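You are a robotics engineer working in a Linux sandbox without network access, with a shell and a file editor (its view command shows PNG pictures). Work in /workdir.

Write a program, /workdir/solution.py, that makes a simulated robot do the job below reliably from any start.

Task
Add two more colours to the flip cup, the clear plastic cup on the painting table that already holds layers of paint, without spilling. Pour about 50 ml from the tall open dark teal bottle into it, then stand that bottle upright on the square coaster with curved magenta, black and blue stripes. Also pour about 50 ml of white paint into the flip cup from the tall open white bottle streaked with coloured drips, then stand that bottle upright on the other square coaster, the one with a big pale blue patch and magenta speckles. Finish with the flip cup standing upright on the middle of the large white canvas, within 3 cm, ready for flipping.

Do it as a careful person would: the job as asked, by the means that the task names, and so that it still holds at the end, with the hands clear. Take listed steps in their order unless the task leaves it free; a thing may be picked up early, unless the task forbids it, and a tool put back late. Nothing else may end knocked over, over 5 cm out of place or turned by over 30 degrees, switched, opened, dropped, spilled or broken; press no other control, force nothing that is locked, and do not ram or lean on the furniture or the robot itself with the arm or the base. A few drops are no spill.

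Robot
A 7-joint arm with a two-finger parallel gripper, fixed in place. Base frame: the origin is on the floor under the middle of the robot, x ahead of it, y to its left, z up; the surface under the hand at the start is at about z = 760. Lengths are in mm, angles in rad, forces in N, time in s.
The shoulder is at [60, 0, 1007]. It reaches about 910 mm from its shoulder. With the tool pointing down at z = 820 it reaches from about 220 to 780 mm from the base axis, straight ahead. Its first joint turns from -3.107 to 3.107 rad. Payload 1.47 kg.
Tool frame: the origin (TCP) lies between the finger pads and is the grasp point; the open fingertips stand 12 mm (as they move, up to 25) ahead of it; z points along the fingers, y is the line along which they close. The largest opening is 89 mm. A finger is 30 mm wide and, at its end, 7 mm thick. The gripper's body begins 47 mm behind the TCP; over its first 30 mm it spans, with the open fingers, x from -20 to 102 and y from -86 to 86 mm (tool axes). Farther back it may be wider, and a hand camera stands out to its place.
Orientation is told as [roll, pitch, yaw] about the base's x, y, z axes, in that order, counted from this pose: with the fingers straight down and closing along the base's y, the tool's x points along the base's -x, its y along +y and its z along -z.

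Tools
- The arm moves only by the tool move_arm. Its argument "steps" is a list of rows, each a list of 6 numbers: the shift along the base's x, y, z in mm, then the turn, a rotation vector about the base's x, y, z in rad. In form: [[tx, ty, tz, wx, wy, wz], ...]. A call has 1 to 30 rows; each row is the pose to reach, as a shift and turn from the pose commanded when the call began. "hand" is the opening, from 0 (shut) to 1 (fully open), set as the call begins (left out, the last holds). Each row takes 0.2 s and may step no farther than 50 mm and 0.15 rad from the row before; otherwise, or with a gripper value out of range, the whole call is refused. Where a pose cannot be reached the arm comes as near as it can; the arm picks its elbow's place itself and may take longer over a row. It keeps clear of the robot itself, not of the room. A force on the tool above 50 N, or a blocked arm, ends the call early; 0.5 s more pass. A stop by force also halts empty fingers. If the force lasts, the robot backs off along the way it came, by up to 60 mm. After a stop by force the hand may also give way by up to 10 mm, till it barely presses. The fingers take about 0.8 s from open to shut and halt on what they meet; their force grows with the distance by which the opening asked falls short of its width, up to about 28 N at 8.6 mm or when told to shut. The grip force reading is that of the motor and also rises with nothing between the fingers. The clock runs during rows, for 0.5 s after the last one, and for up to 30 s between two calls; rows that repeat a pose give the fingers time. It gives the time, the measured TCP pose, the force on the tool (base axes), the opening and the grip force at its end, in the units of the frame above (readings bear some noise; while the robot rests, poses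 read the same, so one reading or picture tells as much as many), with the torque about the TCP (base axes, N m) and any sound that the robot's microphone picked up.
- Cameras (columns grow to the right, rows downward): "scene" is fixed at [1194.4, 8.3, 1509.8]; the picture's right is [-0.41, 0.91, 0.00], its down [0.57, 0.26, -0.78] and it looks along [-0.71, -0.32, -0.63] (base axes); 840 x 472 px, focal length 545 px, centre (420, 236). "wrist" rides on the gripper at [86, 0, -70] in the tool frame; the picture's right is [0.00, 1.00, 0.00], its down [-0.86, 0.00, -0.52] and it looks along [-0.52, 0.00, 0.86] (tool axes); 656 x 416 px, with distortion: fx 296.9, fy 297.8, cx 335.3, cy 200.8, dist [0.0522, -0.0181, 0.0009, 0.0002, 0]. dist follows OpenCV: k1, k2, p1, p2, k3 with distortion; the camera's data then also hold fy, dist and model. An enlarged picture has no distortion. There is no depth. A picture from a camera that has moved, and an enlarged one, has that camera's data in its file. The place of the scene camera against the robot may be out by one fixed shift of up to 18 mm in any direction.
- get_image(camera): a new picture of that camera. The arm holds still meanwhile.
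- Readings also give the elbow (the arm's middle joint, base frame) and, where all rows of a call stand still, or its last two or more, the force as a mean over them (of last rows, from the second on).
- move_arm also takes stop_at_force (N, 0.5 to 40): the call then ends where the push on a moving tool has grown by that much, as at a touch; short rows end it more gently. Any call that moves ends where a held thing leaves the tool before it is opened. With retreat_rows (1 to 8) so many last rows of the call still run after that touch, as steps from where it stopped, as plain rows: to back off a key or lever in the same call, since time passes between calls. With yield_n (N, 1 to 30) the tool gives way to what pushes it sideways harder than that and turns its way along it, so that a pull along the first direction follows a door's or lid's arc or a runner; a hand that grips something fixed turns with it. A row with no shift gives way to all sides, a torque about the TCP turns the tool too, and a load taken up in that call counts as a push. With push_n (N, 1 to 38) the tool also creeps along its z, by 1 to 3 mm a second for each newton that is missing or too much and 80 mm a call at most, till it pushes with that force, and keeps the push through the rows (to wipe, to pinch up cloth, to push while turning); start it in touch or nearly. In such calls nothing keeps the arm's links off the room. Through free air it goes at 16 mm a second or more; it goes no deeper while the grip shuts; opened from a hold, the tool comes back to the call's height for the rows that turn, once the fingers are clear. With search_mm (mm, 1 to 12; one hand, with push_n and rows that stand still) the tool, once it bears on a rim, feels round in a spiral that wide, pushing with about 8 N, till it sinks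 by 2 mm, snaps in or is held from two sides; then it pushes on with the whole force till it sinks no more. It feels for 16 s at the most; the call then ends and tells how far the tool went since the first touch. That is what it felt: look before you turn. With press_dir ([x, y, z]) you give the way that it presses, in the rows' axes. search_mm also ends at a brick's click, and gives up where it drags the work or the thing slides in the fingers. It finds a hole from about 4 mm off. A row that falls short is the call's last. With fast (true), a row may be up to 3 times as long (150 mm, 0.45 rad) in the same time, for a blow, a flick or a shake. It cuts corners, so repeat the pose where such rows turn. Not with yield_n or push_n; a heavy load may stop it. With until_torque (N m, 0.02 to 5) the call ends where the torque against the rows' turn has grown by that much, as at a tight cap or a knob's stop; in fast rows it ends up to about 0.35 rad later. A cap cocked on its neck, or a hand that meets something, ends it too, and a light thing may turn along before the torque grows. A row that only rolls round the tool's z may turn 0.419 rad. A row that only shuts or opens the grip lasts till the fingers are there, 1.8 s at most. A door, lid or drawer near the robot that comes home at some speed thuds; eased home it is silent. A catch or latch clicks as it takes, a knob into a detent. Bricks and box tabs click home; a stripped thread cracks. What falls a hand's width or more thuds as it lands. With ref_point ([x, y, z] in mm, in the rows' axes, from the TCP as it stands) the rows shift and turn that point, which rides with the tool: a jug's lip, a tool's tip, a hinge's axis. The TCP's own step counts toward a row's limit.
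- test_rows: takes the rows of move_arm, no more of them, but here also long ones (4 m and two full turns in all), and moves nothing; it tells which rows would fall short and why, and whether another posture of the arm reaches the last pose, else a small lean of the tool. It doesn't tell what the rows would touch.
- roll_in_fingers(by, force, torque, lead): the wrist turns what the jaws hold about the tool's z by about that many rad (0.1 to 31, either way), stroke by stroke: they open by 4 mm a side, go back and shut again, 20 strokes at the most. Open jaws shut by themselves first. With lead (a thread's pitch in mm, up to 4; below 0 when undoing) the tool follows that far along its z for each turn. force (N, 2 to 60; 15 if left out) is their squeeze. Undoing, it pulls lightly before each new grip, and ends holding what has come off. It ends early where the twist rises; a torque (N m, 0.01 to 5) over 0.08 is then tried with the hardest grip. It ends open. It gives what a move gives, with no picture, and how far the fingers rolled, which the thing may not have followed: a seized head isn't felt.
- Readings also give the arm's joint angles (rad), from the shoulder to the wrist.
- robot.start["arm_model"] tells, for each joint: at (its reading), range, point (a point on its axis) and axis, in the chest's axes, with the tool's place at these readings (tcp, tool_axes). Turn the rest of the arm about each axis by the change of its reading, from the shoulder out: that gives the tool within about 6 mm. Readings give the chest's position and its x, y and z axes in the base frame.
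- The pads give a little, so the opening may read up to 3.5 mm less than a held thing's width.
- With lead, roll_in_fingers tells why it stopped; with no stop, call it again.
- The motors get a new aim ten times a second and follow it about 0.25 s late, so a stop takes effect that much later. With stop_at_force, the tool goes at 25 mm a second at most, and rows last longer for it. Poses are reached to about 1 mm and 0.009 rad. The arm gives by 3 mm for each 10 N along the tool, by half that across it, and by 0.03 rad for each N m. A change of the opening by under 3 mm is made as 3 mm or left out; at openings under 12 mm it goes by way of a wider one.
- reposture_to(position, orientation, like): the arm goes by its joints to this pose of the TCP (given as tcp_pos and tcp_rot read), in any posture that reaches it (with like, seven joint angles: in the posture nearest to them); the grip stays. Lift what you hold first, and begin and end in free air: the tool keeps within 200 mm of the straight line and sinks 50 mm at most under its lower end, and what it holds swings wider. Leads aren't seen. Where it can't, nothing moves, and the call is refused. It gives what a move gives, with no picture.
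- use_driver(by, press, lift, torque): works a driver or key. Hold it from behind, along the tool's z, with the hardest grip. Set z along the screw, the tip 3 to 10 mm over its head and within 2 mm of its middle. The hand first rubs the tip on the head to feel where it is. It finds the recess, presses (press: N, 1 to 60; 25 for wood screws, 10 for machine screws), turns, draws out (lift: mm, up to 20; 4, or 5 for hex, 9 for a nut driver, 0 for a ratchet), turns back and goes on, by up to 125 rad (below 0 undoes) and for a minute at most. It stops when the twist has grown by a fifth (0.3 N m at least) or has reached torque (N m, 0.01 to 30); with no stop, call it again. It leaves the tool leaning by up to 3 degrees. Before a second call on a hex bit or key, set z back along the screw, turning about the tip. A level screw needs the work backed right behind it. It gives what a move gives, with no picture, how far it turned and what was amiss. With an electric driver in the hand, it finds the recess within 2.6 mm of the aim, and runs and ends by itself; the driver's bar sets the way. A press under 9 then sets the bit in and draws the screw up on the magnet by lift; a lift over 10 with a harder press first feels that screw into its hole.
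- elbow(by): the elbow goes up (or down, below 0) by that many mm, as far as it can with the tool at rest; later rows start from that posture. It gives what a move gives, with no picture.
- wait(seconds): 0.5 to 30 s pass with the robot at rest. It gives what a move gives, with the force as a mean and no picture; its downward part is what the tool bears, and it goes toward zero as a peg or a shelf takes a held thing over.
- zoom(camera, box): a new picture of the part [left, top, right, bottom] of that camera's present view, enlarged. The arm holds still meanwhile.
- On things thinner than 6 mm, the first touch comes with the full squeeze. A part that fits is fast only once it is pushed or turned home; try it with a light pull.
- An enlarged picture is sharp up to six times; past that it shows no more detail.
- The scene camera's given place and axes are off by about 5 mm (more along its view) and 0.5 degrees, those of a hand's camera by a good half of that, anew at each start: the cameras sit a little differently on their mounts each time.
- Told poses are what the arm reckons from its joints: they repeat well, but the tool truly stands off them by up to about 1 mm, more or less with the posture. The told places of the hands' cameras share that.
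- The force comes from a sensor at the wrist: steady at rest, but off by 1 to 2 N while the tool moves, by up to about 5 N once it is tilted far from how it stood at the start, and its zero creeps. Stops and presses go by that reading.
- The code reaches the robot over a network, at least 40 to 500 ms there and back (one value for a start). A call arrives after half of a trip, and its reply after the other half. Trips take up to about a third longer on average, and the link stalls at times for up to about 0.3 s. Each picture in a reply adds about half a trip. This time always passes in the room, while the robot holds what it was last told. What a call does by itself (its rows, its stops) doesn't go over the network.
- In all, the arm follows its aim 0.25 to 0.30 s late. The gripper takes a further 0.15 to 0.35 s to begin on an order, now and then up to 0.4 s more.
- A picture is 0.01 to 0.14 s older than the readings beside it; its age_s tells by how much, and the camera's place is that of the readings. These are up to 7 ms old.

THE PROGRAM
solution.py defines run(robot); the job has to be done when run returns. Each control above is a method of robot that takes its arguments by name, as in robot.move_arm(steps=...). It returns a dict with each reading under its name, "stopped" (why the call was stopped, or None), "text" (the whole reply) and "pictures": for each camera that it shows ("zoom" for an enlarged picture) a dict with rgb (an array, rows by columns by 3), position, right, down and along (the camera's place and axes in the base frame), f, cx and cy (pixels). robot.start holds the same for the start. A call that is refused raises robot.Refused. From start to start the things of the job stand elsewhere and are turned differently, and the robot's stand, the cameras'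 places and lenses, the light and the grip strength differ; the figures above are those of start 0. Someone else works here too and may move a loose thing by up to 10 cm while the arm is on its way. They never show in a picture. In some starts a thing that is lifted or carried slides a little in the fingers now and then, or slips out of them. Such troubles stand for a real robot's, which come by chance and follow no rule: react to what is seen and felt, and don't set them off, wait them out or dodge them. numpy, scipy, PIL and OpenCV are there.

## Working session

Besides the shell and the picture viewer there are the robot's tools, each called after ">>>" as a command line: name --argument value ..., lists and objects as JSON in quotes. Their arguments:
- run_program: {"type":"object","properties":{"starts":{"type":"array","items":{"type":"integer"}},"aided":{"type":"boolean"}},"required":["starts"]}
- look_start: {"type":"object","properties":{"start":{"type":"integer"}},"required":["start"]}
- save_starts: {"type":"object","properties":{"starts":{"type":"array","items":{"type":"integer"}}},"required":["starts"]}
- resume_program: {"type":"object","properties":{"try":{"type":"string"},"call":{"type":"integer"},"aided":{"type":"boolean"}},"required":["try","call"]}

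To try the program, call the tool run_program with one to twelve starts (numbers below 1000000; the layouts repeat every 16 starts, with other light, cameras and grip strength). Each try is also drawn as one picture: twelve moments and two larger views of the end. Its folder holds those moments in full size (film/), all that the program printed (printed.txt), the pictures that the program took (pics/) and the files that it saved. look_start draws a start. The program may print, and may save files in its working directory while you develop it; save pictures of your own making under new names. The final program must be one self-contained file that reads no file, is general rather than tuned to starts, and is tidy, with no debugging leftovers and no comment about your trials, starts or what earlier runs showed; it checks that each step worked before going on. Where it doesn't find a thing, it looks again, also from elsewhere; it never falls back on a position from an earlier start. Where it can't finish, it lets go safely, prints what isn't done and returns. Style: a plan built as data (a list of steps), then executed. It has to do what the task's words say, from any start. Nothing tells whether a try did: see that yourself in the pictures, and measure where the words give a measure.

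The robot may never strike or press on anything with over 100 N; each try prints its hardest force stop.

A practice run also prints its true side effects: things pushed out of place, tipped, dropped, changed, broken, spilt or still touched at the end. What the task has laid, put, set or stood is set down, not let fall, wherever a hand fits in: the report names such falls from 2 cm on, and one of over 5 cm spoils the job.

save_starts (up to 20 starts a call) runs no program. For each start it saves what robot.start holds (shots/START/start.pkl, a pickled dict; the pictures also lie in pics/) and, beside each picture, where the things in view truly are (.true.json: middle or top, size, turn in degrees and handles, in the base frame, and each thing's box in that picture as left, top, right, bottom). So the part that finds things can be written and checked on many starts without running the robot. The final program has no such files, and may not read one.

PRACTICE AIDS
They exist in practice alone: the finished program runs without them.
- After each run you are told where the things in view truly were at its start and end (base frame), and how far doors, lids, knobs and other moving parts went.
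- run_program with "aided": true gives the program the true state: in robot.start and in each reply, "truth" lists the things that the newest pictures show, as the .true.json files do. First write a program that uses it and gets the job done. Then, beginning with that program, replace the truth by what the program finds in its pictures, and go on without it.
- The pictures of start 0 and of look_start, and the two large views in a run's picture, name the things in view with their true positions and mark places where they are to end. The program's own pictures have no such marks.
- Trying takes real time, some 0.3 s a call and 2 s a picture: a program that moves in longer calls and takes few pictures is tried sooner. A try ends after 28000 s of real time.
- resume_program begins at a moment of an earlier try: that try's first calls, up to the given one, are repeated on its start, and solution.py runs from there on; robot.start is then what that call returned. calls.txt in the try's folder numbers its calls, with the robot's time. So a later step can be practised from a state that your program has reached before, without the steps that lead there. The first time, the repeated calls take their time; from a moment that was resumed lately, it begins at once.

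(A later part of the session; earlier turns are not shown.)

>>> run_program --starts '[94,95,96,98,99,100,101,102,103,104]' --aided false

```text
start 94: the program ran to its end; ended at 552 s after 268 calls; force stops 0; side effects: none; picture: runs/024_start94/film.png
truly, at the start (base frame, mm): teal paint bottle middle [114.0, 290.0, 882.0], turned -171.0 degrees; flip cup middle [278.0, 646.0, 822.0], turned -120.0 degrees; magenta and black coaster middle [109.0, 597.0, 763.0], turned 31.0 degrees; white paint bottle middle [282.0, 329.0, 882.0], turned 180.0 degrees; pale blue and magenta coaster middle [155.0, 811.0, 763.0], turned 151.0 degrees; large canvas face top [600.0, 500.0, 839.0], turned 180.0 degrees; magenta paint bottle cap middle [0.0, 310.0, 925.0], turned 180.0 degrees; black paint bottle cap middle [-85.0, 305.0, 925.0], turned 180.0 degrees; magenta paint bottle middle [0.0, 310.0, 845.0], turned 180.0 degrees; black paint bottle middle [-85.0, 305.0, 845.0], turned 180.0 degrees; torch gas knob middle [-200.0, 291.0, 909.0], turned to 0.0 degrees (shut 0.0, open 120.0); teal paint bottle cap middle [181.0, 396.0, 770.0], turned 180.0 degrees; white paint bottle cap middle [261.0, 425.0, 778.0], turned 135.0 degrees
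truly, at the end (base frame, mm): teal paint bottle middle [110.0, 593.0, 889.0], turned 122.0 degrees; flip cup middle [596.0, 501.0, 901.0], turned -141.0 degrees; magenta and black coaster middle [109.0, 597.0, 763.0], turned 31.0 degrees; white paint bottle middle [157.0, 809.0, 889.0], turned 178.0 degrees; pale blue and magenta coaster middle [155.0, 811.0, 763.0], turned 151.0 degrees; large canvas face top [600.0, 500.0, 839.0], turned 180.0 degrees; large canvas middle [600.0, 500.0, 830.0], turned 180.0 degrees; plastic riser middle [368.0, 342.0, 791.0], turned 180.0 degrees
truly, parts that move: torch gas knob turns from 0 (shut) to 120 (open) degrees: 0 at the start, 0 to 0 on the way, 0 at the end; torch igniter slides from 0 (shut) to 6 (open) mm: -0 at the start, -0 to -0 on the way, -0 at the end; kitchen scale tare button slides from 0 (shut) to 2 (open) mm: -0 at the start, -0 to -0 on the way, -0 at the end; pouring medium pump slides from 0 (shut) to 13 (open) mm: -0 at the start, -0 to -0 on the way, -0 at the end
done: survey
done: make room
done: pick teal bottle
the flip cup has gained 45 ml from the teal bottle
done: pour 50 ml from teal bottle -> flip cup
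done: stand teal bottle -> striped coaster
done: pick white bottle
the flip cup has gained 45 ml from the white bottle
done: pour 50 ml from white bottle -> flip cup
done: stand white bottle -> speckled coaster
done: pick flip cup
done: stand flip cup -> canvas
done: inspect teal bottle -> striped coaster
done: inspect white bottle -> speckled coaster
done: inspect flip cup -> canvas

start 95: the program ran to its end; ended at 636 s after 287 calls; force stops 0; side effects: none; picture: runs/024_start95/film.png
truly, at the start (base frame, mm): teal paint bottle middle [109.0, 297.0, 882.0], turned -2.0 degrees; flip cup middle [238.0, 542.0, 822.0], turned 13.0 degrees; magenta and black coaster middle [108.0, 492.0, 763.0], turned -97.0 degrees; white paint bottle middle [281.0, 329.0, 882.0], turned -180.0 degrees; pale blue and magenta coaster middle [260.0, 760.0, 763.0], turned -122.0 degrees; large canvas face top [600.0, 500.0, 839.0], turned 180.0 degrees; black paint bottle cap middle [-85.0, 305.0, 925.0], turned 180.0 degrees; magenta paint bottle cap middle [0.0, 310.0, 925.0], turned 180.0 degrees; torch gas knob middle [-200.0, 291.0, 909.0], turned to 0.0 degrees (shut 0.0, open 120.0); black paint bottle middle [-85.0, 305.0, 845.0], turned -180.0 degrees; magenta paint bottle middle [0.0, 310.0, 845.0], turned -180.0 degrees; butane torch middle [-200.0, 317.0, 831.0], turned 180.0 degrees; kitchen scale middle [-105.0, 490.0, 769.0], turned 180.0 degrees; mixing cup middle [-265.0, 455.0, 808.0], turned 180.0 degrees; kitchen scale tare button middle [-160.0, 576.0, 779.0], slid to -0.0 (shut 0.0, open 2.0)
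truly, at the end (base frame, mm): teal paint bottle middle [108.0, 491.0, 889.0], turned -64.0 degrees; flip cup middle [596.0, 501.0, 901.0], turned -10.0 degrees; magenta and black coaster middle [108.0, 492.0, 763.0], turned -97.0 degrees; white paint bottle middle [259.0, 760.0, 889.0], turned 133.0 degrees; pale blue and magenta coaster middle [260.0, 760.0, 763.0], turned -122.0 degrees; large canvas face top [600.0, 500.0, 839.0], turned 180.0 degrees; large canvas middle [600.0, 500.0, 830.0], turned 180.0 degrees; plastic riser middle [368.0, 342.0, 791.0], turned 180.0 degrees
truly, parts that move: torch gas knob turns from 0 (shut) to 120 (open) degrees: 0 at the start, 0 to 0 on the way, 0 at the end; kitchen scale tare button slides from 0 (shut) to 2 (open) mm: -0 at the start, -0 to -0 on the way, -0 at the end; torch igniter slides from 0 (shut) to 6 (open) mm: -0 at the start, -0 to -0 on the way, -0 at the end
done: survey
done: make room
done: pick teal bottle
the flip cup has gained 46 ml from the teal bottle
done: pour 50 ml from teal bottle -> flip cup
done: stand teal bottle -> striped coaster
done: pick white bottle
the flip cup has gained 50 ml from the white bottle
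done: pour 50 ml from white bottle -> flip cup
done: stand white bottle -> speckled coaster
done: pick flip cup
done: stand flip cup -> canvas
done: inspect teal bottle -> striped coaster
done: inspect white bottle -> speckled coaster
done: inspect flip cup -> canvas

start 96: the program ran to its end; ended at 690 s after 293 calls; force stops 0; side effects: none; picture: runs/024_start96/film.png
truly, at the start (base frame, mm): teal paint bottle middle [264.0, -143.0, 882.0], turned 3.0 degrees; flip cup middle [513.0, -279.0, 822.0], turned -119.0 degrees; magenta and black coaster middle [502.0, -83.0, 763.0], turned -144.0 degrees; white paint bottle middle [279.0, -281.0, 882.0], turned 90.0 degrees; pale blue and magenta coaster middle [795.0, -289.0, 763.0], turned -163.0 degrees; large canvas face top [450.0, -600.0, 839.0], turned 90.0 degrees; magenta paint bottle cap middle [260.0, 0.0, 925.0], turned 90.0 degrees; black paint bottle cap middle [255.0, 85.0, 925.0], turned 90.0 degrees; magenta paint bottle middle [260.0, 0.0, 845.0], turned 90.0 degrees; black paint bottle middle [255.0, 85.0, 845.0], turned 90.0 degrees; torch gas knob middle [241.0, 200.0, 909.0], turned to 0.0 degrees (shut 0.0, open 120.0); torch igniter middle [215.0, 200.0, 883.0], slid to -0.0 (shut 0.0, open 6.0); teal paint bottle cap middle [347.0, -180.0, 770.0], turned 90.0 degrees; kitchen scale middle [440.0, 105.0, 769.0], turned 90.0 degrees; white paint bottle cap middle [376.0, -260.0, 778.0], turned 45.0 degrees
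truly, at the end (base frame, mm): teal paint bottle middle [501.0, -82.0, 889.0], turned 69.0 degrees; flip cup middle [457.0, -602.0, 901.0], turned -164.0 degrees; magenta and black coaster middle [502.0, -83.0, 763.0], turned -144.0 degrees; white paint bottle middle [793.0, -288.0, 889.0], turned 14.0 degrees; pale blue and magenta coaster middle [795.0, -289.0, 763.0], turned -163.0 degrees; large canvas middle [450.0, -600.0, 830.0], turned 90.0 degrees; plastic riser middle [292.0, -368.0, 791.0], turned 90.0 degrees
truly, parts that move: torch gas knob turns from 0 (shut) to 120 (open) degrees: 0 at the start, 0 to 0 on the way, 0 at the end; torch igniter slides from 0 (shut) to 6 (open) mm: -0 at the start, -0 to -0 on the way, -0 at the end; pouring medium pump slides from 0 (shut) to 13 (open) mm: -0 at the start, -0 to -0 on the way, -0 at the end; turntable platter turns from 0 (shut) to 360 (open) degrees: 0 at the start, 0 to 0 on the way, 0 at the end; kitchen scale tare button slides from 0 (shut) to 2 (open) mm: -0 at the start, -0 to -0 on the way, -0 at the end
done: survey
done: make room
done: pick teal bottle
the flip cup has gained 45 ml from the teal bottle
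done: pour 50 ml from teal bottle -> flip cup
done: stand teal bottle -> striped coaster
done: pick white bottle
the flip cup has gained 45 ml from the white bottle
done: pour 50 ml from white bottle -> flip cup
done: stand white bottle -> speckled coaster
done: pick flip cup
done: stand flip cup -> canvas
done: inspect teal bottle -> striped coaster
done: inspect white bottle -> speckled coaster
done: inspect flip cup -> canvas

start 98: the program ran to its end; ended at 567 s after 279 calls; force stops 0; side effects: none; picture: runs/024_start98/film.png
truly, at the start (base frame, mm): teal paint bottle middle [183.0, 309.0, 882.0], turned -180.0 degrees; flip cup middle [262.0, 554.0, 822.0], turned -36.0 degrees; magenta and black coaster middle [86.0, 530.0, 763.0], turned 6.0 degrees; white paint bottle middle [281.0, 329.0, 882.0], turned -180.0 degrees; pale blue and magenta coaster middle [153.0, 829.0, 763.0], turned -143.0 degrees; large canvas face top [600.0, 500.0, 839.0], turned 180.0 degrees; plastic riser middle [368.0, 342.0, 791.0], turned 180.0 degrees
truly, at the end (base frame, mm): teal paint bottle middle [84.0, 532.0, 889.0], turned -141.0 degrees; flip cup middle [597.0, 502.0, 901.0], turned -53.0 degrees; magenta and black coaster middle [86.0, 530.0, 763.0], turned 6.0 degrees; white paint bottle middle [152.0, 830.0, 889.0], turned 142.0 degrees; pale blue and magenta coaster middle [153.0, 829.0, 763.0], turned -143.0 degrees; large canvas middle [600.0, 500.0, 830.0], turned -180.0 degrees; plastic riser middle [368.0, 342.0, 791.0], turned -180.0 degrees
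truly, parts that move: torch gas knob turns from 0 (shut) to 120 (open) degrees: 0 at the start, 0 to 0 on the way, 0 at the end; torch igniter slides from 0 (shut) to 6 (open) mm: -0 at the start, -0 to -0 on the way, -0 at the end; pouring medium pump slides from 0 (shut) to 13 (open) mm: -0 at the start, -0 to -0 on the way, -0 at the end; kitchen scale tare button slides from 0 (shut) to 2 (open) mm: -0 at the start, -0 to -0 on the way, -0 at the end; turntable platter turns from 0 (shut) to 360 (open) degrees: 0 at the start, 0 to 0 on the way, 0 at the end
done: survey
done: make room
done: pick teal bottle
the flip cup has gained 51 ml from the teal bottle
done: pour 50 ml from teal bottle -> flip cup
done: stand teal bottle -> striped coaster
done: pick white bottle
the flip cup has gained 45 ml from the white bottle
done: pour 50 ml from white bottle -> flip cup
done: stand white bottle -> speckled coaster
done: pick flip cup
done: stand flip cup -> canvas
done: inspect teal bottle -> striped coaster
done: inspect white bottle -> speckled coaster
done: inspect flip cup -> canvas

start 99: the program ran to its end; ended at 542 s after 277 calls; force stops 0; side effects: none; picture: runs/024_start99/film.png
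truly, at the start (base frame, mm): teal paint bottle middle [5.0, 392.0, 882.0], turned -91.0 degrees; flip cup middle [236.0, 541.0, 822.0], turned -71.0 degrees; magenta and black coaster middle [39.0, 589.0, 763.0], turned 100.0 degrees; white paint bottle middle [232.0, 329.0, 882.0], turned 180.0 degrees; pale blue and magenta coaster middle [202.0, 692.0, 763.0], turned -62.0 degrees; large canvas face top [550.0, 500.0, 839.0], turned 180.0 degrees; magenta paint bottle cap middle [-50.0, 310.0, 925.0], turned 180.0 degrees; black paint bottle cap middle [-135.0, 305.0, 925.0], turned 180.0 degrees; magenta paint bottle middle [-50.0, 310.0, 845.0], turned 180.0 degrees; white paint bottle cap middle [211.0, 425.0, 778.0], turned 135.0 degrees; teal paint bottle cap middle [131.0, 396.0, 770.0], turned 180.0 degrees; black paint bottle middle [-135.0, 305.0, 845.0], turned 180.0 degrees; plastic riser middle [318.0, 342.0, 791.0], turned 180.0 degrees; grey paint bottle cap middle [346.0, 771.0, 978.0], turned 180.0 degrees
truly, at the end (base frame, mm): teal paint bottle middle [39.0, 591.0, 889.0], turned -126.0 degrees; flip cup middle [547.0, 499.0, 901.0], turned -110.0 degrees; magenta and black coaster middle [39.0, 589.0, 763.0], turned 100.0 degrees; white paint bottle middle [203.0, 693.0, 889.0], turned 165.0 degrees; pale blue and magenta coaster middle [202.0, 692.0, 763.0], turned -62.0 degrees; large canvas face top [550.0, 500.0, 839.0], turned 180.0 degrees; large canvas middle [550.0, 500.0, 830.0], turned 180.0 degrees; plastic riser middle [318.0, 342.0, 791.0], turned 180.0 degrees
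truly, parts that move: torch gas knob turns from 0 (shut) to 120 (open) degrees: 0 at the start, 0 to 0 on the way, 0 at the end; torch igniter slides from 0 (shut) to 6 (open) mm: -0 at the start, -0 to -0 on the way, -0 at the end; kitchen scale tare button slides from 0 (shut) to 2 (open) mm: -0 at the start, -0 to -0 on the way, -0 at the end
done: survey
done: make room
done: pick teal bottle
the flip cup has gained 48 ml from the teal bottle
done: pour 50 ml from teal bottle -> flip cup
done: stand teal bottle -> striped coaster
done: pick white bottle
the flip cup has gained 52 ml from the white bottle
done: pour 50 ml from white bottle -> flip cup
done: stand white bottle -> speckled coaster
done: pick flip cup
done: stand flip cup -> canvas
done: inspect teal bottle -> striped coaster
done: inspect white bottle -> speckled coaster
done: inspect flip cup -> canvas

start 100: the program ran to its end; ended at 745 s after 332 calls; force stops 0; side effects: none; picture: runs/024_start100/film.png
truly, at the start (base frame, mm): teal paint bottle middle [164.0, 283.0, 882.0], turned -76.0 degrees; flip cup middle [145.0, 621.0, 822.0], turned 161.0 degrees; magenta and black coaster middle [117.0, 463.0, 763.0], turned 157.0 degrees; white paint bottle middle [332.0, 329.0, 882.0], turned 180.0 degrees; pale blue and magenta coaster middle [311.0, 689.0, 763.0], turned -70.0 degrees; large canvas face top [650.0, 500.0, 839.0], turned 180.0 degrees; magenta paint bottle cap middle [50.0, 310.0, 925.0], turned 180.0 degrees; black paint bottle cap middle [-35.0, 305.0, 925.0], turned 180.0 degrees; torch gas knob middle [-150.0, 291.0, 909.0], turned to 0.0 degrees (shut 0.0, open 120.0); magenta paint bottle middle [50.0, 310.0, 845.0], turned 180.0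 degrees; black paint bottle middle [-35.0, 305.0, 845.0], turned 180.0 degrees; butane torch middle [-150.0, 317.0, 831.0], turned 180.0 degrees; pouring medium pump middle [-350.0, 361.0, 1004.0], slid to -0.0 (shut 0.0, open 13.0); kitchen scale middle [-55.0, 490.0, 769.0], turned 180.0 degrees
truly, at the end (base frame, mm): teal paint bottle middle [111.0, 462.0, 889.0], turned -39.0 degrees; flip cup middle [301.0, 554.0, 822.0], turned 167.0 degrees; magenta and black coaster middle [117.0, 463.0, 763.0], turned 157.0 degrees; white paint bottle middle [294.0, 706.0, 889.0], turned 177.0 degrees; pale blue and magenta coaster middle [311.0, 689.0, 763.0], turned -70.0 degrees; large canvas face top [650.0, 500.0, 839.0], turned 180.0 degrees; grey paint bottle cap middle [446.0, 771.0, 978.0], turned 180.0 degrees; grey paint bottle middle [446.0, 771.0, 861.0], turned 180.0 degrees; plastic riser middle [445.0, 661.0, 791.0], turned 180.0 degrees; orange stained stir stick middle [456.0, 732.0, 761.0], turned -175.0 degrees; purple coated stir stick middle [50.0, 700.0, 761.0], turned -94.0 degrees; white paint bottle cap middle [311.0, 425.0, 778.0], turned 135.0 degrees; clean stir stick middle [20.0, 704.0, 761.0], turned -91.0 degrees; clean stir stick middle [-10.0, 708.0, 761.0], turned -88.0 degrees; teal paint bottle cap middle [231.0, 396.0, 770.0], turned 180.0 degrees
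truly, parts that move: torch gas knob turns from 0 (shut) to 120 (open) degrees: 0 at the start, 0 to 0 on the way, 0 at the end; pouring medium pump slides from 0 (shut) to 13 (open) mm: -0 at the start, -0 to -0 on the way, -0 at the end; torch igniter slides from 0 (shut) to 6 (open) mm: -0 at the start, -0 to -0 on the way, -0 at the end; kitchen scale tare button slides from 0 (shut) to 2 (open) mm: -0 at the start, -0 to -0 on the way, -0 at the end; turntable platter turns from 0 (shut) to 360 (open) degrees: 0 at the start, 0 to 0 on the way, 0 at the end
done: survey
done: make room
done: pick flip cup
done: stand flip cup -> clear spot
done: pick teal bottle
the flip cup has gained 51 ml from the teal bottle
done: pour 50 ml from teal bottle -> flip cup
done: stand teal bottle -> striped coaster
done: pick white bottle
the flip cup has gained 46 ml from the white bottle
done: pour 50 ml from white bottle -> flip cup
failed: stand white bottle -> speckled coaster: the white bottle stands 37 mm off the middle of the speckled coaster
done: survey
done: make room
failed: pick white bottle: the arm did not get there: fell short
could not let go and get clear: the arm did not get there: fell short
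not done: survey; make room; pick white bottle; stand white bottle -> speckled coaster; pick flip cup; stand flip cup -> canvas; inspect teal bottle -> striped coaster; inspect white bottle -> speckled coaster; inspect flip cup -> canvas

start 101: the program ran to its end; ended at 716 s after 319 calls; force stops 0; side effects: none; picture: runs/024_start101/film.png
truly, at the start (base frame, mm): teal paint bottle middle [184.0, 309.0, 882.0], turned 180.0 degrees; flip cup middle [78.0, 541.0, 822.0], turned -74.0 degrees; magenta and black coaster middle [61.0, 414.0, 763.0], turned -80.0 degrees; white paint bottle middle [282.0, 329.0, 882.0], turned 180.0 degrees; pale blue and magenta coaster middle [103.0, 816.0, 763.0], turned -79.0 degrees; large canvas face top [600.0, 500.0, 839.0], turned 180.0 degrees; black paint bottle cap middle [-85.0, 305.0, 925.0], turned 180.0 degrees; torch gas knob middle [-200.0, 291.0, 909.0], turned to 0.0 degrees (shut 0.0, open 120.0); magenta paint bottle cap middle [0.0, 310.0, 925.0], turned 180.0 degrees; pouring medium pump middle [-400.0, 361.0, 1004.0], slid to -0.0 (shut 0.0, open 13.0); torch igniter middle [-200.0, 265.0, 883.0], slid to -0.0 (shut 0.0, open 6.0); black paint bottle middle [-85.0, 305.0, 845.0], turned 180.0 degrees; butane torch middle [-200.0, 317.0, 831.0], turned 180.0 degrees; magenta paint bottle middle [0.0, 310.0, 845.0], turned 180.0 degrees; mixing cup middle [-265.0, 455.0, 808.0], turned 180.0 degrees; pouring medium jug middle [-400.0, 342.0, 866.0], turned 180.0 degrees
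truly, at the end (base frame, mm): teal paint bottle middle [62.0, 413.0, 889.0], turned -157.0 degrees; flip cup middle [598.0, 501.0, 901.0], turned -102.0 degrees; magenta and black coaster middle [61.0, 414.0, 763.0], turned -80.0 degrees; white paint bottle middle [104.0, 815.0, 889.0], turned 151.0 degrees; pale blue and magenta coaster middle [103.0, 816.0, 763.0], turned -79.0 degrees; large canvas middle [600.0, 500.0, 830.0], turned 180.0 degrees; plastic riser middle [368.0, 342.0, 791.0], turned 180.0 degrees
truly, parts that move: torch gas knob turns from 0 (shut) to 120 (open) degrees: 0 at the start, 0 to 0 on the way, 0 at the end; pouring medium pump slides from 0 (shut) to 13 (open) mm: -0 at the start, -0 to -0 on the way, -0 at the end; torch igniter slides from 0 (shut) to 6 (open) mm: -0 at the start, -0 to -0 on the way, -0 at the end; kitchen scale tare button slides from 0 (shut) to 2 (open) mm: -0 at the start, -0 to -0 on the way, -0 at the end; turntable platter turns from 0 (shut) to 360 (open) degrees: 0 at the start, 0 to 0 on the way, 0 at the end
done: survey
done: make room
done: pick flip cup
done: stand flip cup -> clear spot
done: pick teal bottle
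the flip cup has gained 46 ml from the teal bottle
done: pour 50 ml from teal bottle -> flip cup
done: stand teal bottle -> striped coaster
done: pick white bottle
the flip cup has gained 45 ml from the white bottle
done: pour 50 ml from white bottle -> flip cup
done: stand white bottle -> speckled coaster
done: pick flip cup
done: stand flip cup -> canvas
done: inspect teal bottle -> striped coaster
done: inspect white bottle -> speckled coaster
done: inspect flip cup -> canvas

start 102: the program ran to its end; ended at 588 s after 279 calls; force stops 0; side effects: none; picture: runs/024_start102/film.png
truly, at the start (base frame, mm): teal paint bottle middle [96.0, 297.0, 882.0], turned -24.0 degrees; flip cup middle [214.0, 530.0, 822.0], turned 35.0 degrees; magenta and black coaster middle [60.0, 488.0, 763.0], turned -168.0 degrees; white paint bottle middle [281.0, 329.0, 882.0], turned -180.0 degrees; pale blue and magenta coaster middle [79.0, 694.0, 763.0], turned 72.0 degrees; large canvas face top [600.0, 500.0, 839.0], turned 180.0 degrees; black paint bottle cap middle [-85.0, 305.0, 925.0], turned 180.0 degrees; magenta paint bottle cap middle [0.0, 310.0, 925.0], turned 180.0 degrees; torch gas knob middle [-200.0, 291.0, 909.0], turned to 0.0 degrees (shut 0.0, open 120.0); torch igniter middle [-200.0, 265.0, 883.0], slid to -0.0 (shut 0.0, open 6.0); black paint bottle middle [-85.0, 305.0, 845.0], turned -180.0 degrees; magenta paint bottle middle [0.0, 310.0, 845.0], turned -180.0 degrees; butane torch middle [-200.0, 317.0, 831.0], turned 180.0 degrees; kitchen scale middle [-105.0, 490.0, 769.0], turned 180.0 degrees; mixing cup middle [-265.0, 455.0, 808.0], turned 180.0 degrees; kitchen scale tare button middle [-160.0, 576.0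, 779.0], slid to -0.0 (shut 0.0, open 2.0)
truly, at the end (base frame, mm): teal paint bottle middle [62.0, 490.0, 889.0], turned -73.0 degrees; flip cup middle [597.0, 501.0, 901.0], turned 4.0 degrees; magenta and black coaster middle [60.0, 488.0, 763.0], turned -168.0 degrees; white paint bottle middle [79.0, 692.0, 889.0], turned 178.0 degrees; pale blue and magenta coaster middle [79.0, 694.0, 763.0], turned 72.0 degrees; large canvas face top [600.0, 500.0, 839.0], turned 180.0 degrees; large canvas middle [600.0, 500.0, 830.0], turned 180.0 degrees; plastic riser middle [368.0, 342.0, 791.0], turned 180.0 degrees
truly, parts that move: torch gas knob turns from 0 (shut) to 120 (open) degrees: 0 at the start, 0 to 0 on the way, 0 at the end; torch igniter slides from 0 (shut) to 6 (open) mm: -0 at the start, -0 to -0 on the way, -0 at the end; kitchen scale tare button slides from 0 (shut) to 2 (open) mm: -0 at the start, -0 to -0 on the way, -0 at the end; pouring medium pump slides from 0 (shut) to 13 (open) mm: -0 at the start, -0 to -0 on the way, -0 at the end
done: survey
done: make room
done: pick teal bottle
the flip cup has gained 49 ml from the teal bottle
done: pour 50 ml from teal bottle -> flip cup
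done: stand teal bottle -> striped coaster
done: pick white bottle
the flip cup has gained 49 ml from the white bottle
done: pour 50 ml from white bottle -> flip cup
done: stand white bottle -> speckled coaster
done: pick flip cup
done: stand flip cup -> canvas
done: inspect teal bottle -> striped coaster
done: inspect white bottle -> speckled coaster
done: inspect flip cup -> canvas

start 103: the program ran to its end; ended at 900 s after 441 calls; force stops 0; side effects: none; picture: runs/024_start103/film.png
truly, at the start (base frame, mm): teal paint bottle middle [91.0, 314.0, 882.0], turned -15.0 degrees; flip cup middle [291.0, 531.0, 822.0], turned 21.0 degrees; magenta and black coaster middle [80.0, 500.0, 763.0], turned 180.0 degrees; white paint bottle middle [282.0, 329.0, 882.0], turned 180.0 degrees; pale blue and magenta coaster middle [136.0, 667.0, 763.0], turned 35.0 degrees; large canvas face top [600.0, 500.0, 839.0], turned 180.0 degrees; black paint bottle cap middle [-85.0, 305.0, 925.0], turned 180.0 degrees; magenta paint bottle cap middle [0.0, 310.0, 925.0], turned 180.0 degrees; torch gas knob middle [-200.0, 291.0, 909.0], turned to 0.0 degrees (shut 0.0, open 120.0); black paint bottle middle [-85.0, 305.0, 845.0], turned 180.0 degrees; magenta paint bottle middle [0.0, 310.0, 845.0], turned 180.0 degrees; pouring medium pump middle [-400.0, 361.0, 1004.0], slid to -0.0 (shut 0.0, open 13.0); butane torch middle [-200.0, 317.0, 831.0], turned 180.0 degrees; kitchen scale middle [-105.0, 490.0, 769.0], turned 180.0 degrees; mixing cup middle [-265.0, 455.0, 808.0], turned 180.0 degrees; kitchen scale tare button middle [-160.0, 576.0, 779.0], slid to -0.0 (shut 0.0, open 2.0)
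truly, at the end (base frame, mm): teal paint bottle middle [76.0, 501.0, 889.0], turned -65.0 degrees; flip cup middle [596.0, 505.0, 901.0], turned 11.0 degrees; magenta and black coaster middle [80.0, 500.0, 763.0], turned 180.0 degrees; white paint bottle middle [140.0, 666.0, 889.0], turned 164.0 degrees; pale blue and magenta coaster middle [136.0, 667.0, 763.0], turned 35.0 degrees; large canvas face top [600.0, 500.0, 839.0], turned 180.0 degrees; large canvas middle [600.0, 500.0, 830.0], turned 180.0 degrees; plastic riser middle [368.0, 342.0, 791.0], turned 180.0 degrees
truly, parts that move: torch gas knob turns from 0 (shut) to 120 (open) degrees: 0 at the start, 0 to 0 on the way, 0 at the end; pouring medium pump slides from 0 (shut) to 13 (open) mm: -0 at the start, -0 to -0 on the way, -0 at the end; kitchen scale tare button slides from 0 (shut) to 2 (open) mm: -0 at the start, -0 to -0 on the way, -0 at the end; torch igniter slides from 0 (shut) to 6 (open) mm: -0 at the start, -0 to -0 on the way, -0 at the end; turntable platter turns from 0 (shut) to 360 (open) degrees: 0 at the start, 0 to 0 on the way, 0 at the end
done: survey
done: make room
done: pick teal bottle
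failed: pour 50 ml from teal bottle -> flip cup: the arm did not get there: stopped in row 6: the held thing left the tool; the commanded pose is now the measured one
done: survey
done: make room
done: pick teal bottle
the flip cup has gained 46 ml from the teal bottle
done: pour 50 ml from teal bottle -> flip cup
done: stand teal bottle -> striped coaster
done: pick white bottle
failed: pour 50 ml from white bottle -> flip cup: the arm did not get there: stopped in row 6: the held thing left the tool; the commanded pose is now the measured one
done: survey
done: make room
done: pick white bottle
the flip cup has gained 44 ml from the white bottle
done: pour 50 ml from white bottle -> flip cup
done: stand white bottle -> speckled coaster
done: pick flip cup
done: stand flip cup -> canvas
done: inspect teal bottle -> striped coaster
done: inspect white bottle -> speckled coaster
done: inspect flip cup -> canvas

start 104: the program ran to its end; ended at 789 s after 357 calls; force stops 0; side effects: none; picture: runs/024_start104/film.png
truly, at the start (base frame, mm): teal paint bottle middle [242.0, -144.0, 882.0], turned -139.0 degrees; flip cup middle [610.0, -107.0, 822.0], turned -97.0 degrees; magenta and black coaster middle [484.0, -217.0, 763.0], turned 12.0 degrees; white paint bottle middle [279.0, -281.0, 882.0], turned 90.0 degrees; pale blue and magenta coaster middle [856.0, -284.0, 763.0], turned -151.0 degrees; large canvas face top [450.0, -600.0, 839.0], turned 90.0 degrees; magenta paint bottle cap middle [260.0, 0.0, 925.0], turned 90.0 degrees; white paint bottle cap middle [376.0, -260.0, 778.0], turned 45.0 degrees; black paint bottle cap middle [255.0, 85.0, 925.0], turned 90.0 degrees; teal paint bottle cap middle [347.0, -180.0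, 770.0], turned 90.0 degrees; magenta paint bottle middle [260.0, 0.0, 845.0], turned 90.0 degrees; grey paint bottle cap middle [722.0, -395.0, 978.0], turned 90.0 degrees; plastic riser middle [292.0, -368.0, 791.0], turned 90.0 degrees; black paint bottle middle [255.0, 85.0, 845.0], turned 90.0 degrees
truly, at the end (base frame, mm): teal paint bottle middle [486.0, -217.0, 889.0], turned -65.0 degrees; flip cup middle [453.0, -598.0, 901.0], turned -99.0 degrees; magenta and black coaster middle [484.0, -217.0, 763.0], turned 12.0 degrees; white paint bottle middle [858.0, -286.0, 889.0], turned 169.0 degrees; pale blue and magenta coaster middle [856.0, -284.0, 763.0], turned -151.0 degrees; large canvas middle [450.0, -600.0, 830.0], turned 90.0 degrees; plastic riser middle [292.0, -368.0, 791.0], turned 90.0 degrees
truly, parts that move: torch gas knob turns from 0 (shut) to 120 (open) degrees: 0 at the start, 0 to 0 on the way, 0 at the end; torch igniter slides from 0 (shut) to 6 (open) mm: -0 at the start, -0 to -0 on the way, -0 at the end; pouring medium pump slides from 0 (shut) to 13 (open) mm: -0 at the start, -0 to -0 on the way, -0 at the end; turntable platter turns from 0 (shut) to 360 (open) degrees: 0 at the start, 0 to 0 on the way, 0 at the end; kitchen scale tare button slides from 0 (shut) to 2 (open) mm: -0 at the start, -0 to -0 on the way, -0 at the end
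done: survey
done: make room
done: pick teal bottle
the flip cup has gained 45 ml from the teal bottle
done: pour 50 ml from teal bottle -> flip cup
done: stand teal bottle -> striped coaster
done: pick white bottle
the flip cup has gained 46 ml from the white bottle
done: pour 50 ml from white bottle -> flip cup
done: stand white bottle -> speckled coaster
done: pick flip cup
done: stand flip cup -> canvas
done: inspect teal bottle -> striped coaster
done: inspect white bottle -> speckled coaster
done: inspect flip cup -> canvas
```

```bash
cd /workdir; ls runs | grep 024; tail -25 runs/024_start100/printed.txt; python - <<'E'
import cv2, numpy as np
ims=[]
for s in [94,95,96,98,99,100,101,102,103,104]:
    im=cv2.imread(f'runs/024_start{s}/film.png')
    t=im[620:980,:640].copy()
    cv2.putText(t,str(s),(8,28),0,1,(0,0,255),2)
    ims.append(t)
while len(ims)<12: ims.append(np.zeros_like(ims[0]))
cv2.imwrite('ends024.png',np.vstack([np.hstack(ims[i:i+3]) for i in range(0,12,3)]))
E
```

```text
024_start100
024_start101
024_start102
024_start103
024_start104
024_start94
024_start95
024_start96
024_start98
024_start99
done: survey
done: make room
done: pick flip cup
done: stand flip cup -> clear spot
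done: pick teal bottle
the flip cup has gained 51 ml from the teal bottle
done: pour 50 ml from teal bottle -> flip cup
done: stand teal bottle -> striped coaster
done: pick white bottle
the flip cup has gained 46 ml from the white bottle
done: pour 50 ml from white bottle -> flip cup
failed: stand white bottle -> speckled coaster: the white bottle stands 37 mm off the middle of the speckled coaster
done: survey
done: make room
failed: pick white bottle: the arm did not get there: fell short
could not let go and get clear: the arm did not get there: fell short
not done: survey; make room; pick white bottle; stand white bottle -> speckled coaster; pick flip cup; stand flip cup -> canvas; inspect teal bottle -> striped coaster; inspect white bottle -> speckled coaster; inspect flip cup -> canvas
```

View /workdir/ends024.png

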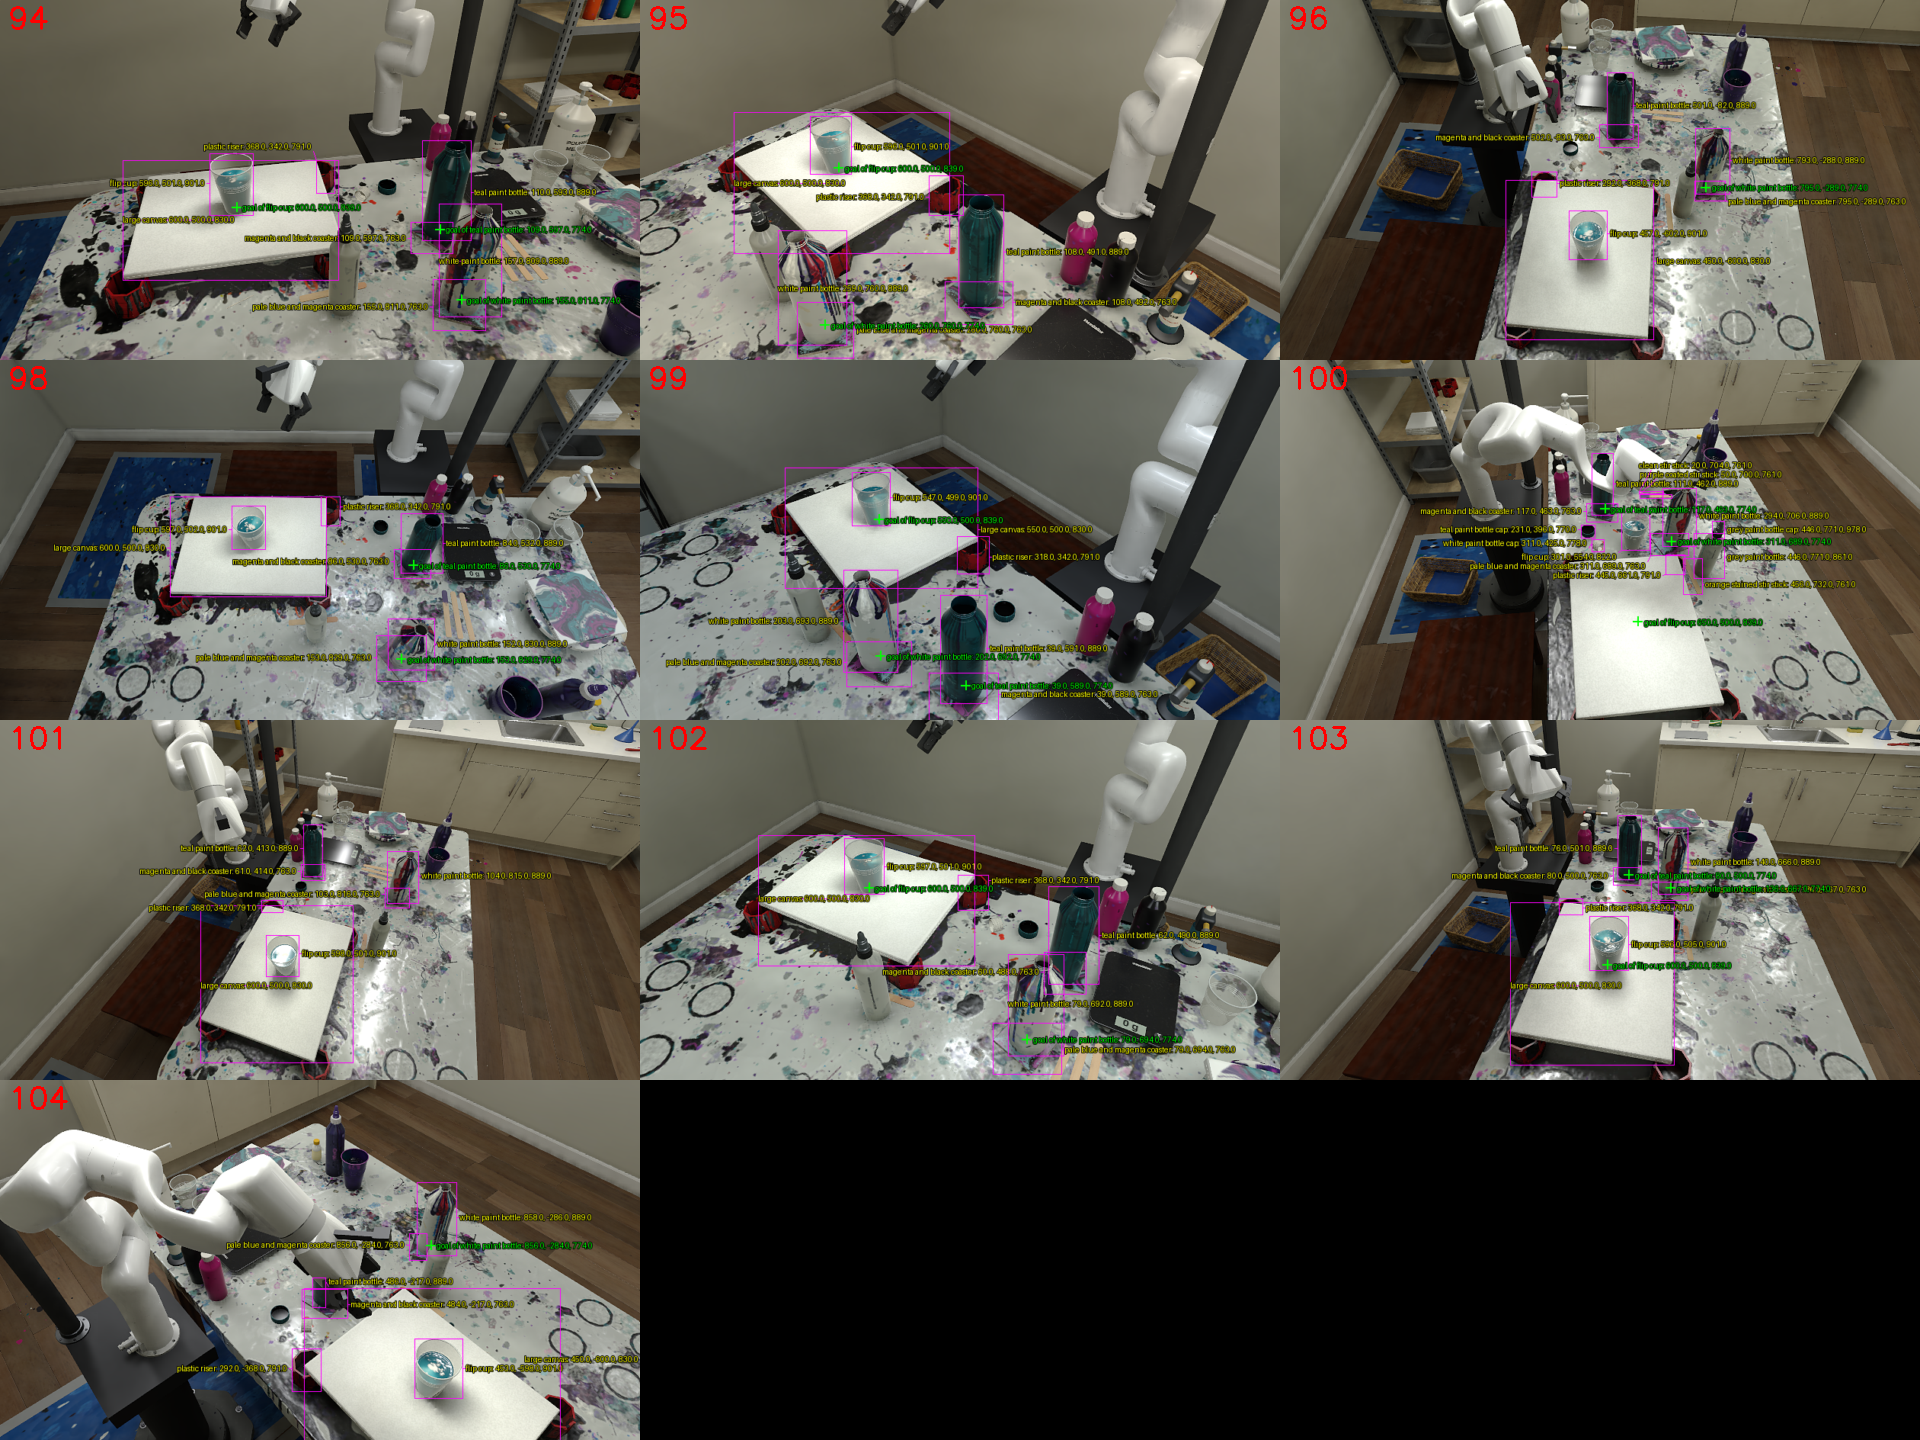

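```bash
cd /workdir; (timeout 200 python t43.py runs/024_start94 runs/024_start95 runs/024_start96 runs/024_start98 runs/024_start99 > chk_a.txt 2>&1 &  timeout 200 python t43.py runs/024_start101 runs/024_start102 runs/024_start103 runs/024_start104 > chk_b.txt 2>&1; wait); cat chk_a.txt chk_b.txt; for s in 94 95 96 98 99 101 102 103 104; do echo $s $(grep -o 'gained [0-9]*' runs/024_start$s/printed.txt); done; cat runs/024_start103/printed.txt; cat t43.py
```

```text
94 0.75 [278. 646.] 194(0.2) 194(0.2) 194(0.2) || 238(0.2) 237(0.2) 237(0.2) 237(0.2) 237(0.2) 238(0.4) 238(0.2) 238(0.4) 238(0.2) 238(0.2) || 284(0.2) 283(0.3) 283(0.2) 283(0.2) ||
95 0.69 [239. 540.] 195(0.2) 195(0.2) 195(0.2) || 240(0.2) 241(0.2) 241(0.2) 240(0.3) 241(0.2) 240(0.2) 241(0.2) 240(0.2) 241(0.2) 241(0.2) || 295(0.2) 296(0.2) 296(0.2) 294(0.2) 295(0.2) 295(0.2) 295(0.2) 295(0.2) ||
96 0.74 [ 513. -279.] 184(0.3) 183(0.2) 183(0.3) 184(0.2) 183(0.2) 196(0.3) || 225(0.3) 226(0.3) 226(0.3) 226(0.2) 226(0.2) 226(0.2) 226(0.5) 225(0.3) 226(0.3) 226(0.4) 226(0.3) 226(0.2) || 257(0.2) 280(0.2) 283(0.2) ||
98 0.79 [260. 554.] 197(0.3) 197(0.3) 197(0.4) || 246(0.4) 246(0.3) 246(0.3) 246(0.3) 246(0.3) 246(0.3) 246(0.4) 246(0.3) 246(0.4) 245(0.4) || 290(0.3) 290(0.3) 289(0.3) 290(0.3) ||
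99 0.75 [236. 542.] 196(0.2) 196(0.2) 196(0.2) || 245(0.2) 246(0.2) 245(0.2) 246(0.2) 246(0.2) 246(0.2) || 294(0.3) 294(0.3) 294(0.3) 294(0.3) 294(0.3) ||
01 0.59 [279. 649.] 179(0.3) 179(0.3) 178(0.3) 177(0.3) 178(0.3) 178(0.3) || 223(0.3) 223(0.3) 223(0.3) 223(0.3) 223(0.3) 223(0.3) 223(0.3) 223(0.3) 223(0.3) 224(0.3) || 267(0.3) 268(0.3) 268(0.3) 269(0.3) 269(0.3) 269(0.3) 268(0.3) ||
02 0.74 [214. 530.] 183(0.2) 195(0.2) 195(0.3) || 243(0.3) 243(0.3) 243(0.3) 243(0.3) 243(0.3) 243(0.2) 243(0.2) 229(0.2) 243(0.2) 243(0.3) || 289(0.2) 290(0.2) 289(0.2) 289(0.2) 289(0.2) ||
03 0.51 [292. 532.] 193(0.2) 193(0.2) || 241(0.2) 241(0.2) 242(0.2) 243(0.2) 244(0.2) 242(0.2) 242(0.2) 241(0.2) 241(0.2) 242(0.2) 241(0.2) 242(0.2) 242(0.2) 241(0.2) 242(0.2) 242(0.2) 241(0.2) ||  ||
04 0.52 [ 612. -107.] 195(0.2) 195(0.2) 195(0.2) 195(0.2) 195(0.2) 195(0.2) 195(0.2) || 242(0.2) 242(0.2) 242(0.2) 242(0.2) || 291(0.2) 290(0.2) 290(0.3) 290(0.2) 290(0.2) 290(0.2) 275(0.2) 274(0.2) 290(0.2) ||
94 gained 45 gained 45
95 gained 46 gained 50
96 gained 45 gained 45
98 gained 51 gained 45
99 gained 48 gained 52
101 gained 46 gained 45
102 gained 49 gained 49
103 gained 46 gained 44
104 gained 45 gained 46
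done: survey
done: make room
done: pick teal bottle
failed: pour 50 ml from teal bottle -> flip cup: the arm did not get there: stopped in row 6: the held thing left the tool; the commanded pose is now the measured one
done: survey
done: make room
done: pick teal bottle
the flip cup has gained 46 ml from the teal bottle
done: pour 50 ml from teal bottle -> flip cup
done: stand teal bottle -> striped coaster
done: pick white bottle
failed: pour 50 ml from white bottle -> flip cup: the arm did not get there: stopped in row 6: the held thing left the tool; the commanded pose is now the measured one
done: survey
done: make room
done: pick white bottle
the flip cup has gained 44 ml from the white bottle
done: pour 50 ml from white bottle -> flip cup
done: stand white bottle -> speckled coaster
done: pick flip cup
done: stand flip cup -> canvas
done: inspect teal bottle -> striped coaster
done: inspect white bottle -> speckled coaster
done: inspect flip cup -> canvas
import sys
exec(open('data.py').read()); exec(open('src/p3_drive.py').read())
def setup(d):
    n=int(d.split('start')[1])%16; start=pickle.load(open(f'shots/{n}/start.pkl','rb'))
    for c in ('scene','wrist'): start['pictures'][c]=loadpic(f'{d}/pics/000_{c}.png')
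    class R: pass
    R.start=start; e=Eyes(R,Driver(R).tool())
    if os.path.exists(d+'/cal.pkl'): e.errors,e.past_fingers=pickle.load(open(d+'/cal.pkl','rb'))
    else: e.calibrate([V(pic(d,k)) for k in range(1,25)]); pickle.dump((e.errors,e.past_fingers),open(d+'/cal.pkl','wb'))
    L=[l.split() for l in open(d+'/calls.txt') if l[0].isdigit()]; k=0
    for l in L:
        k+=l[3] in('get_image','zoom'); l.append(k)
    looks=[i for i in range(2,len(L)) if [l[3] for l in L[i-2:i+1]]==['wait','get_image','zoom']]
    return e,L,looks
def level1(s,foot,h=np.arange(52,100,.1)):
    c=foot+h[:,None]*UP; r=VESSELS[CUP].radius(h); sc=pooled([s],c[:,None]+r[:,None,None]*CIRCLE,lambda sight,near:sight.paint_edge(c[near],r[near]))
    sc=ndimage.gaussian_filter1d(sc,3); return sc.max(),h[sc.argmax()]
if __name__=='__main__':
  for d in sys.argv[1:]:
    e,L,looks=setup(d); T=[float(L[i][1]) for i in looks]; j=int(np.argmax(np.diff(T)))
    sv=lambda i:V(pic(d,L[i][-1])).corrected(e.errors['scene'])
    isscene=lambda i:L[i][3]=='zoom' and np.linalg.norm(np.array(json.load(open(pic(d,L[i][-1])[:-3]+'json'))['position'])-e.whole_scene.position)<1
    i=next(i for i in range(looks[-1],len(L)) if isscene(i)); cands=[i for i in range(looks[-1],looks[-1]+9) if isscene(i)][:2]
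    best=(0,None)
    for i in cands:
        v=sv(i); sc,f=find_vessel(CUP,[Sight(v)],around(np.append(v.hit(UP,TABLE+99)[:2],TABLE),220,3))
        if sc>best[0]: best=(sc,f)
    foot=best[1]; pickle.dump(foot,open(d+'/foot.pkl','wb')); out={0:[],1:[],2:[]}; ims={}
    for i in range(55,len(L)):
        t=float(L[i][1]); ph=0 if t<T[0]+6 else 1 if T[j]<t<T[j+1]+6 else 2 if t>T[-1] else None
        if ph is None or not isscene(i): continue
        v=sv(i); s=Sight(v)
        if not s.shows((foot+rim_of(CUP))[None]).all(): continue
        rs=outline_score([s],(foot+rim_of(CUP))[None],True)[0]
        if rs<0.75*best[0] : continue
        sc,h=level1(s,foot)
        if sc>0.15: out[ph].append('%.0f(%.1f)'%(cup_volume(h),sc))
        u=v.project(foot+75*UP).astype(int)
        if rs>ims.get(ph,(0,))[0]: ims[ph]=(rs,L[i][-1],h)
    print(d[-2:],'%.2f'%best[0],foot[:2].round(),*[' '.join(out[p])+' ||' for p in range(3)],flush=True)
    pickle.dump(ims,open(d+'/ims.pkl','wb'))
```

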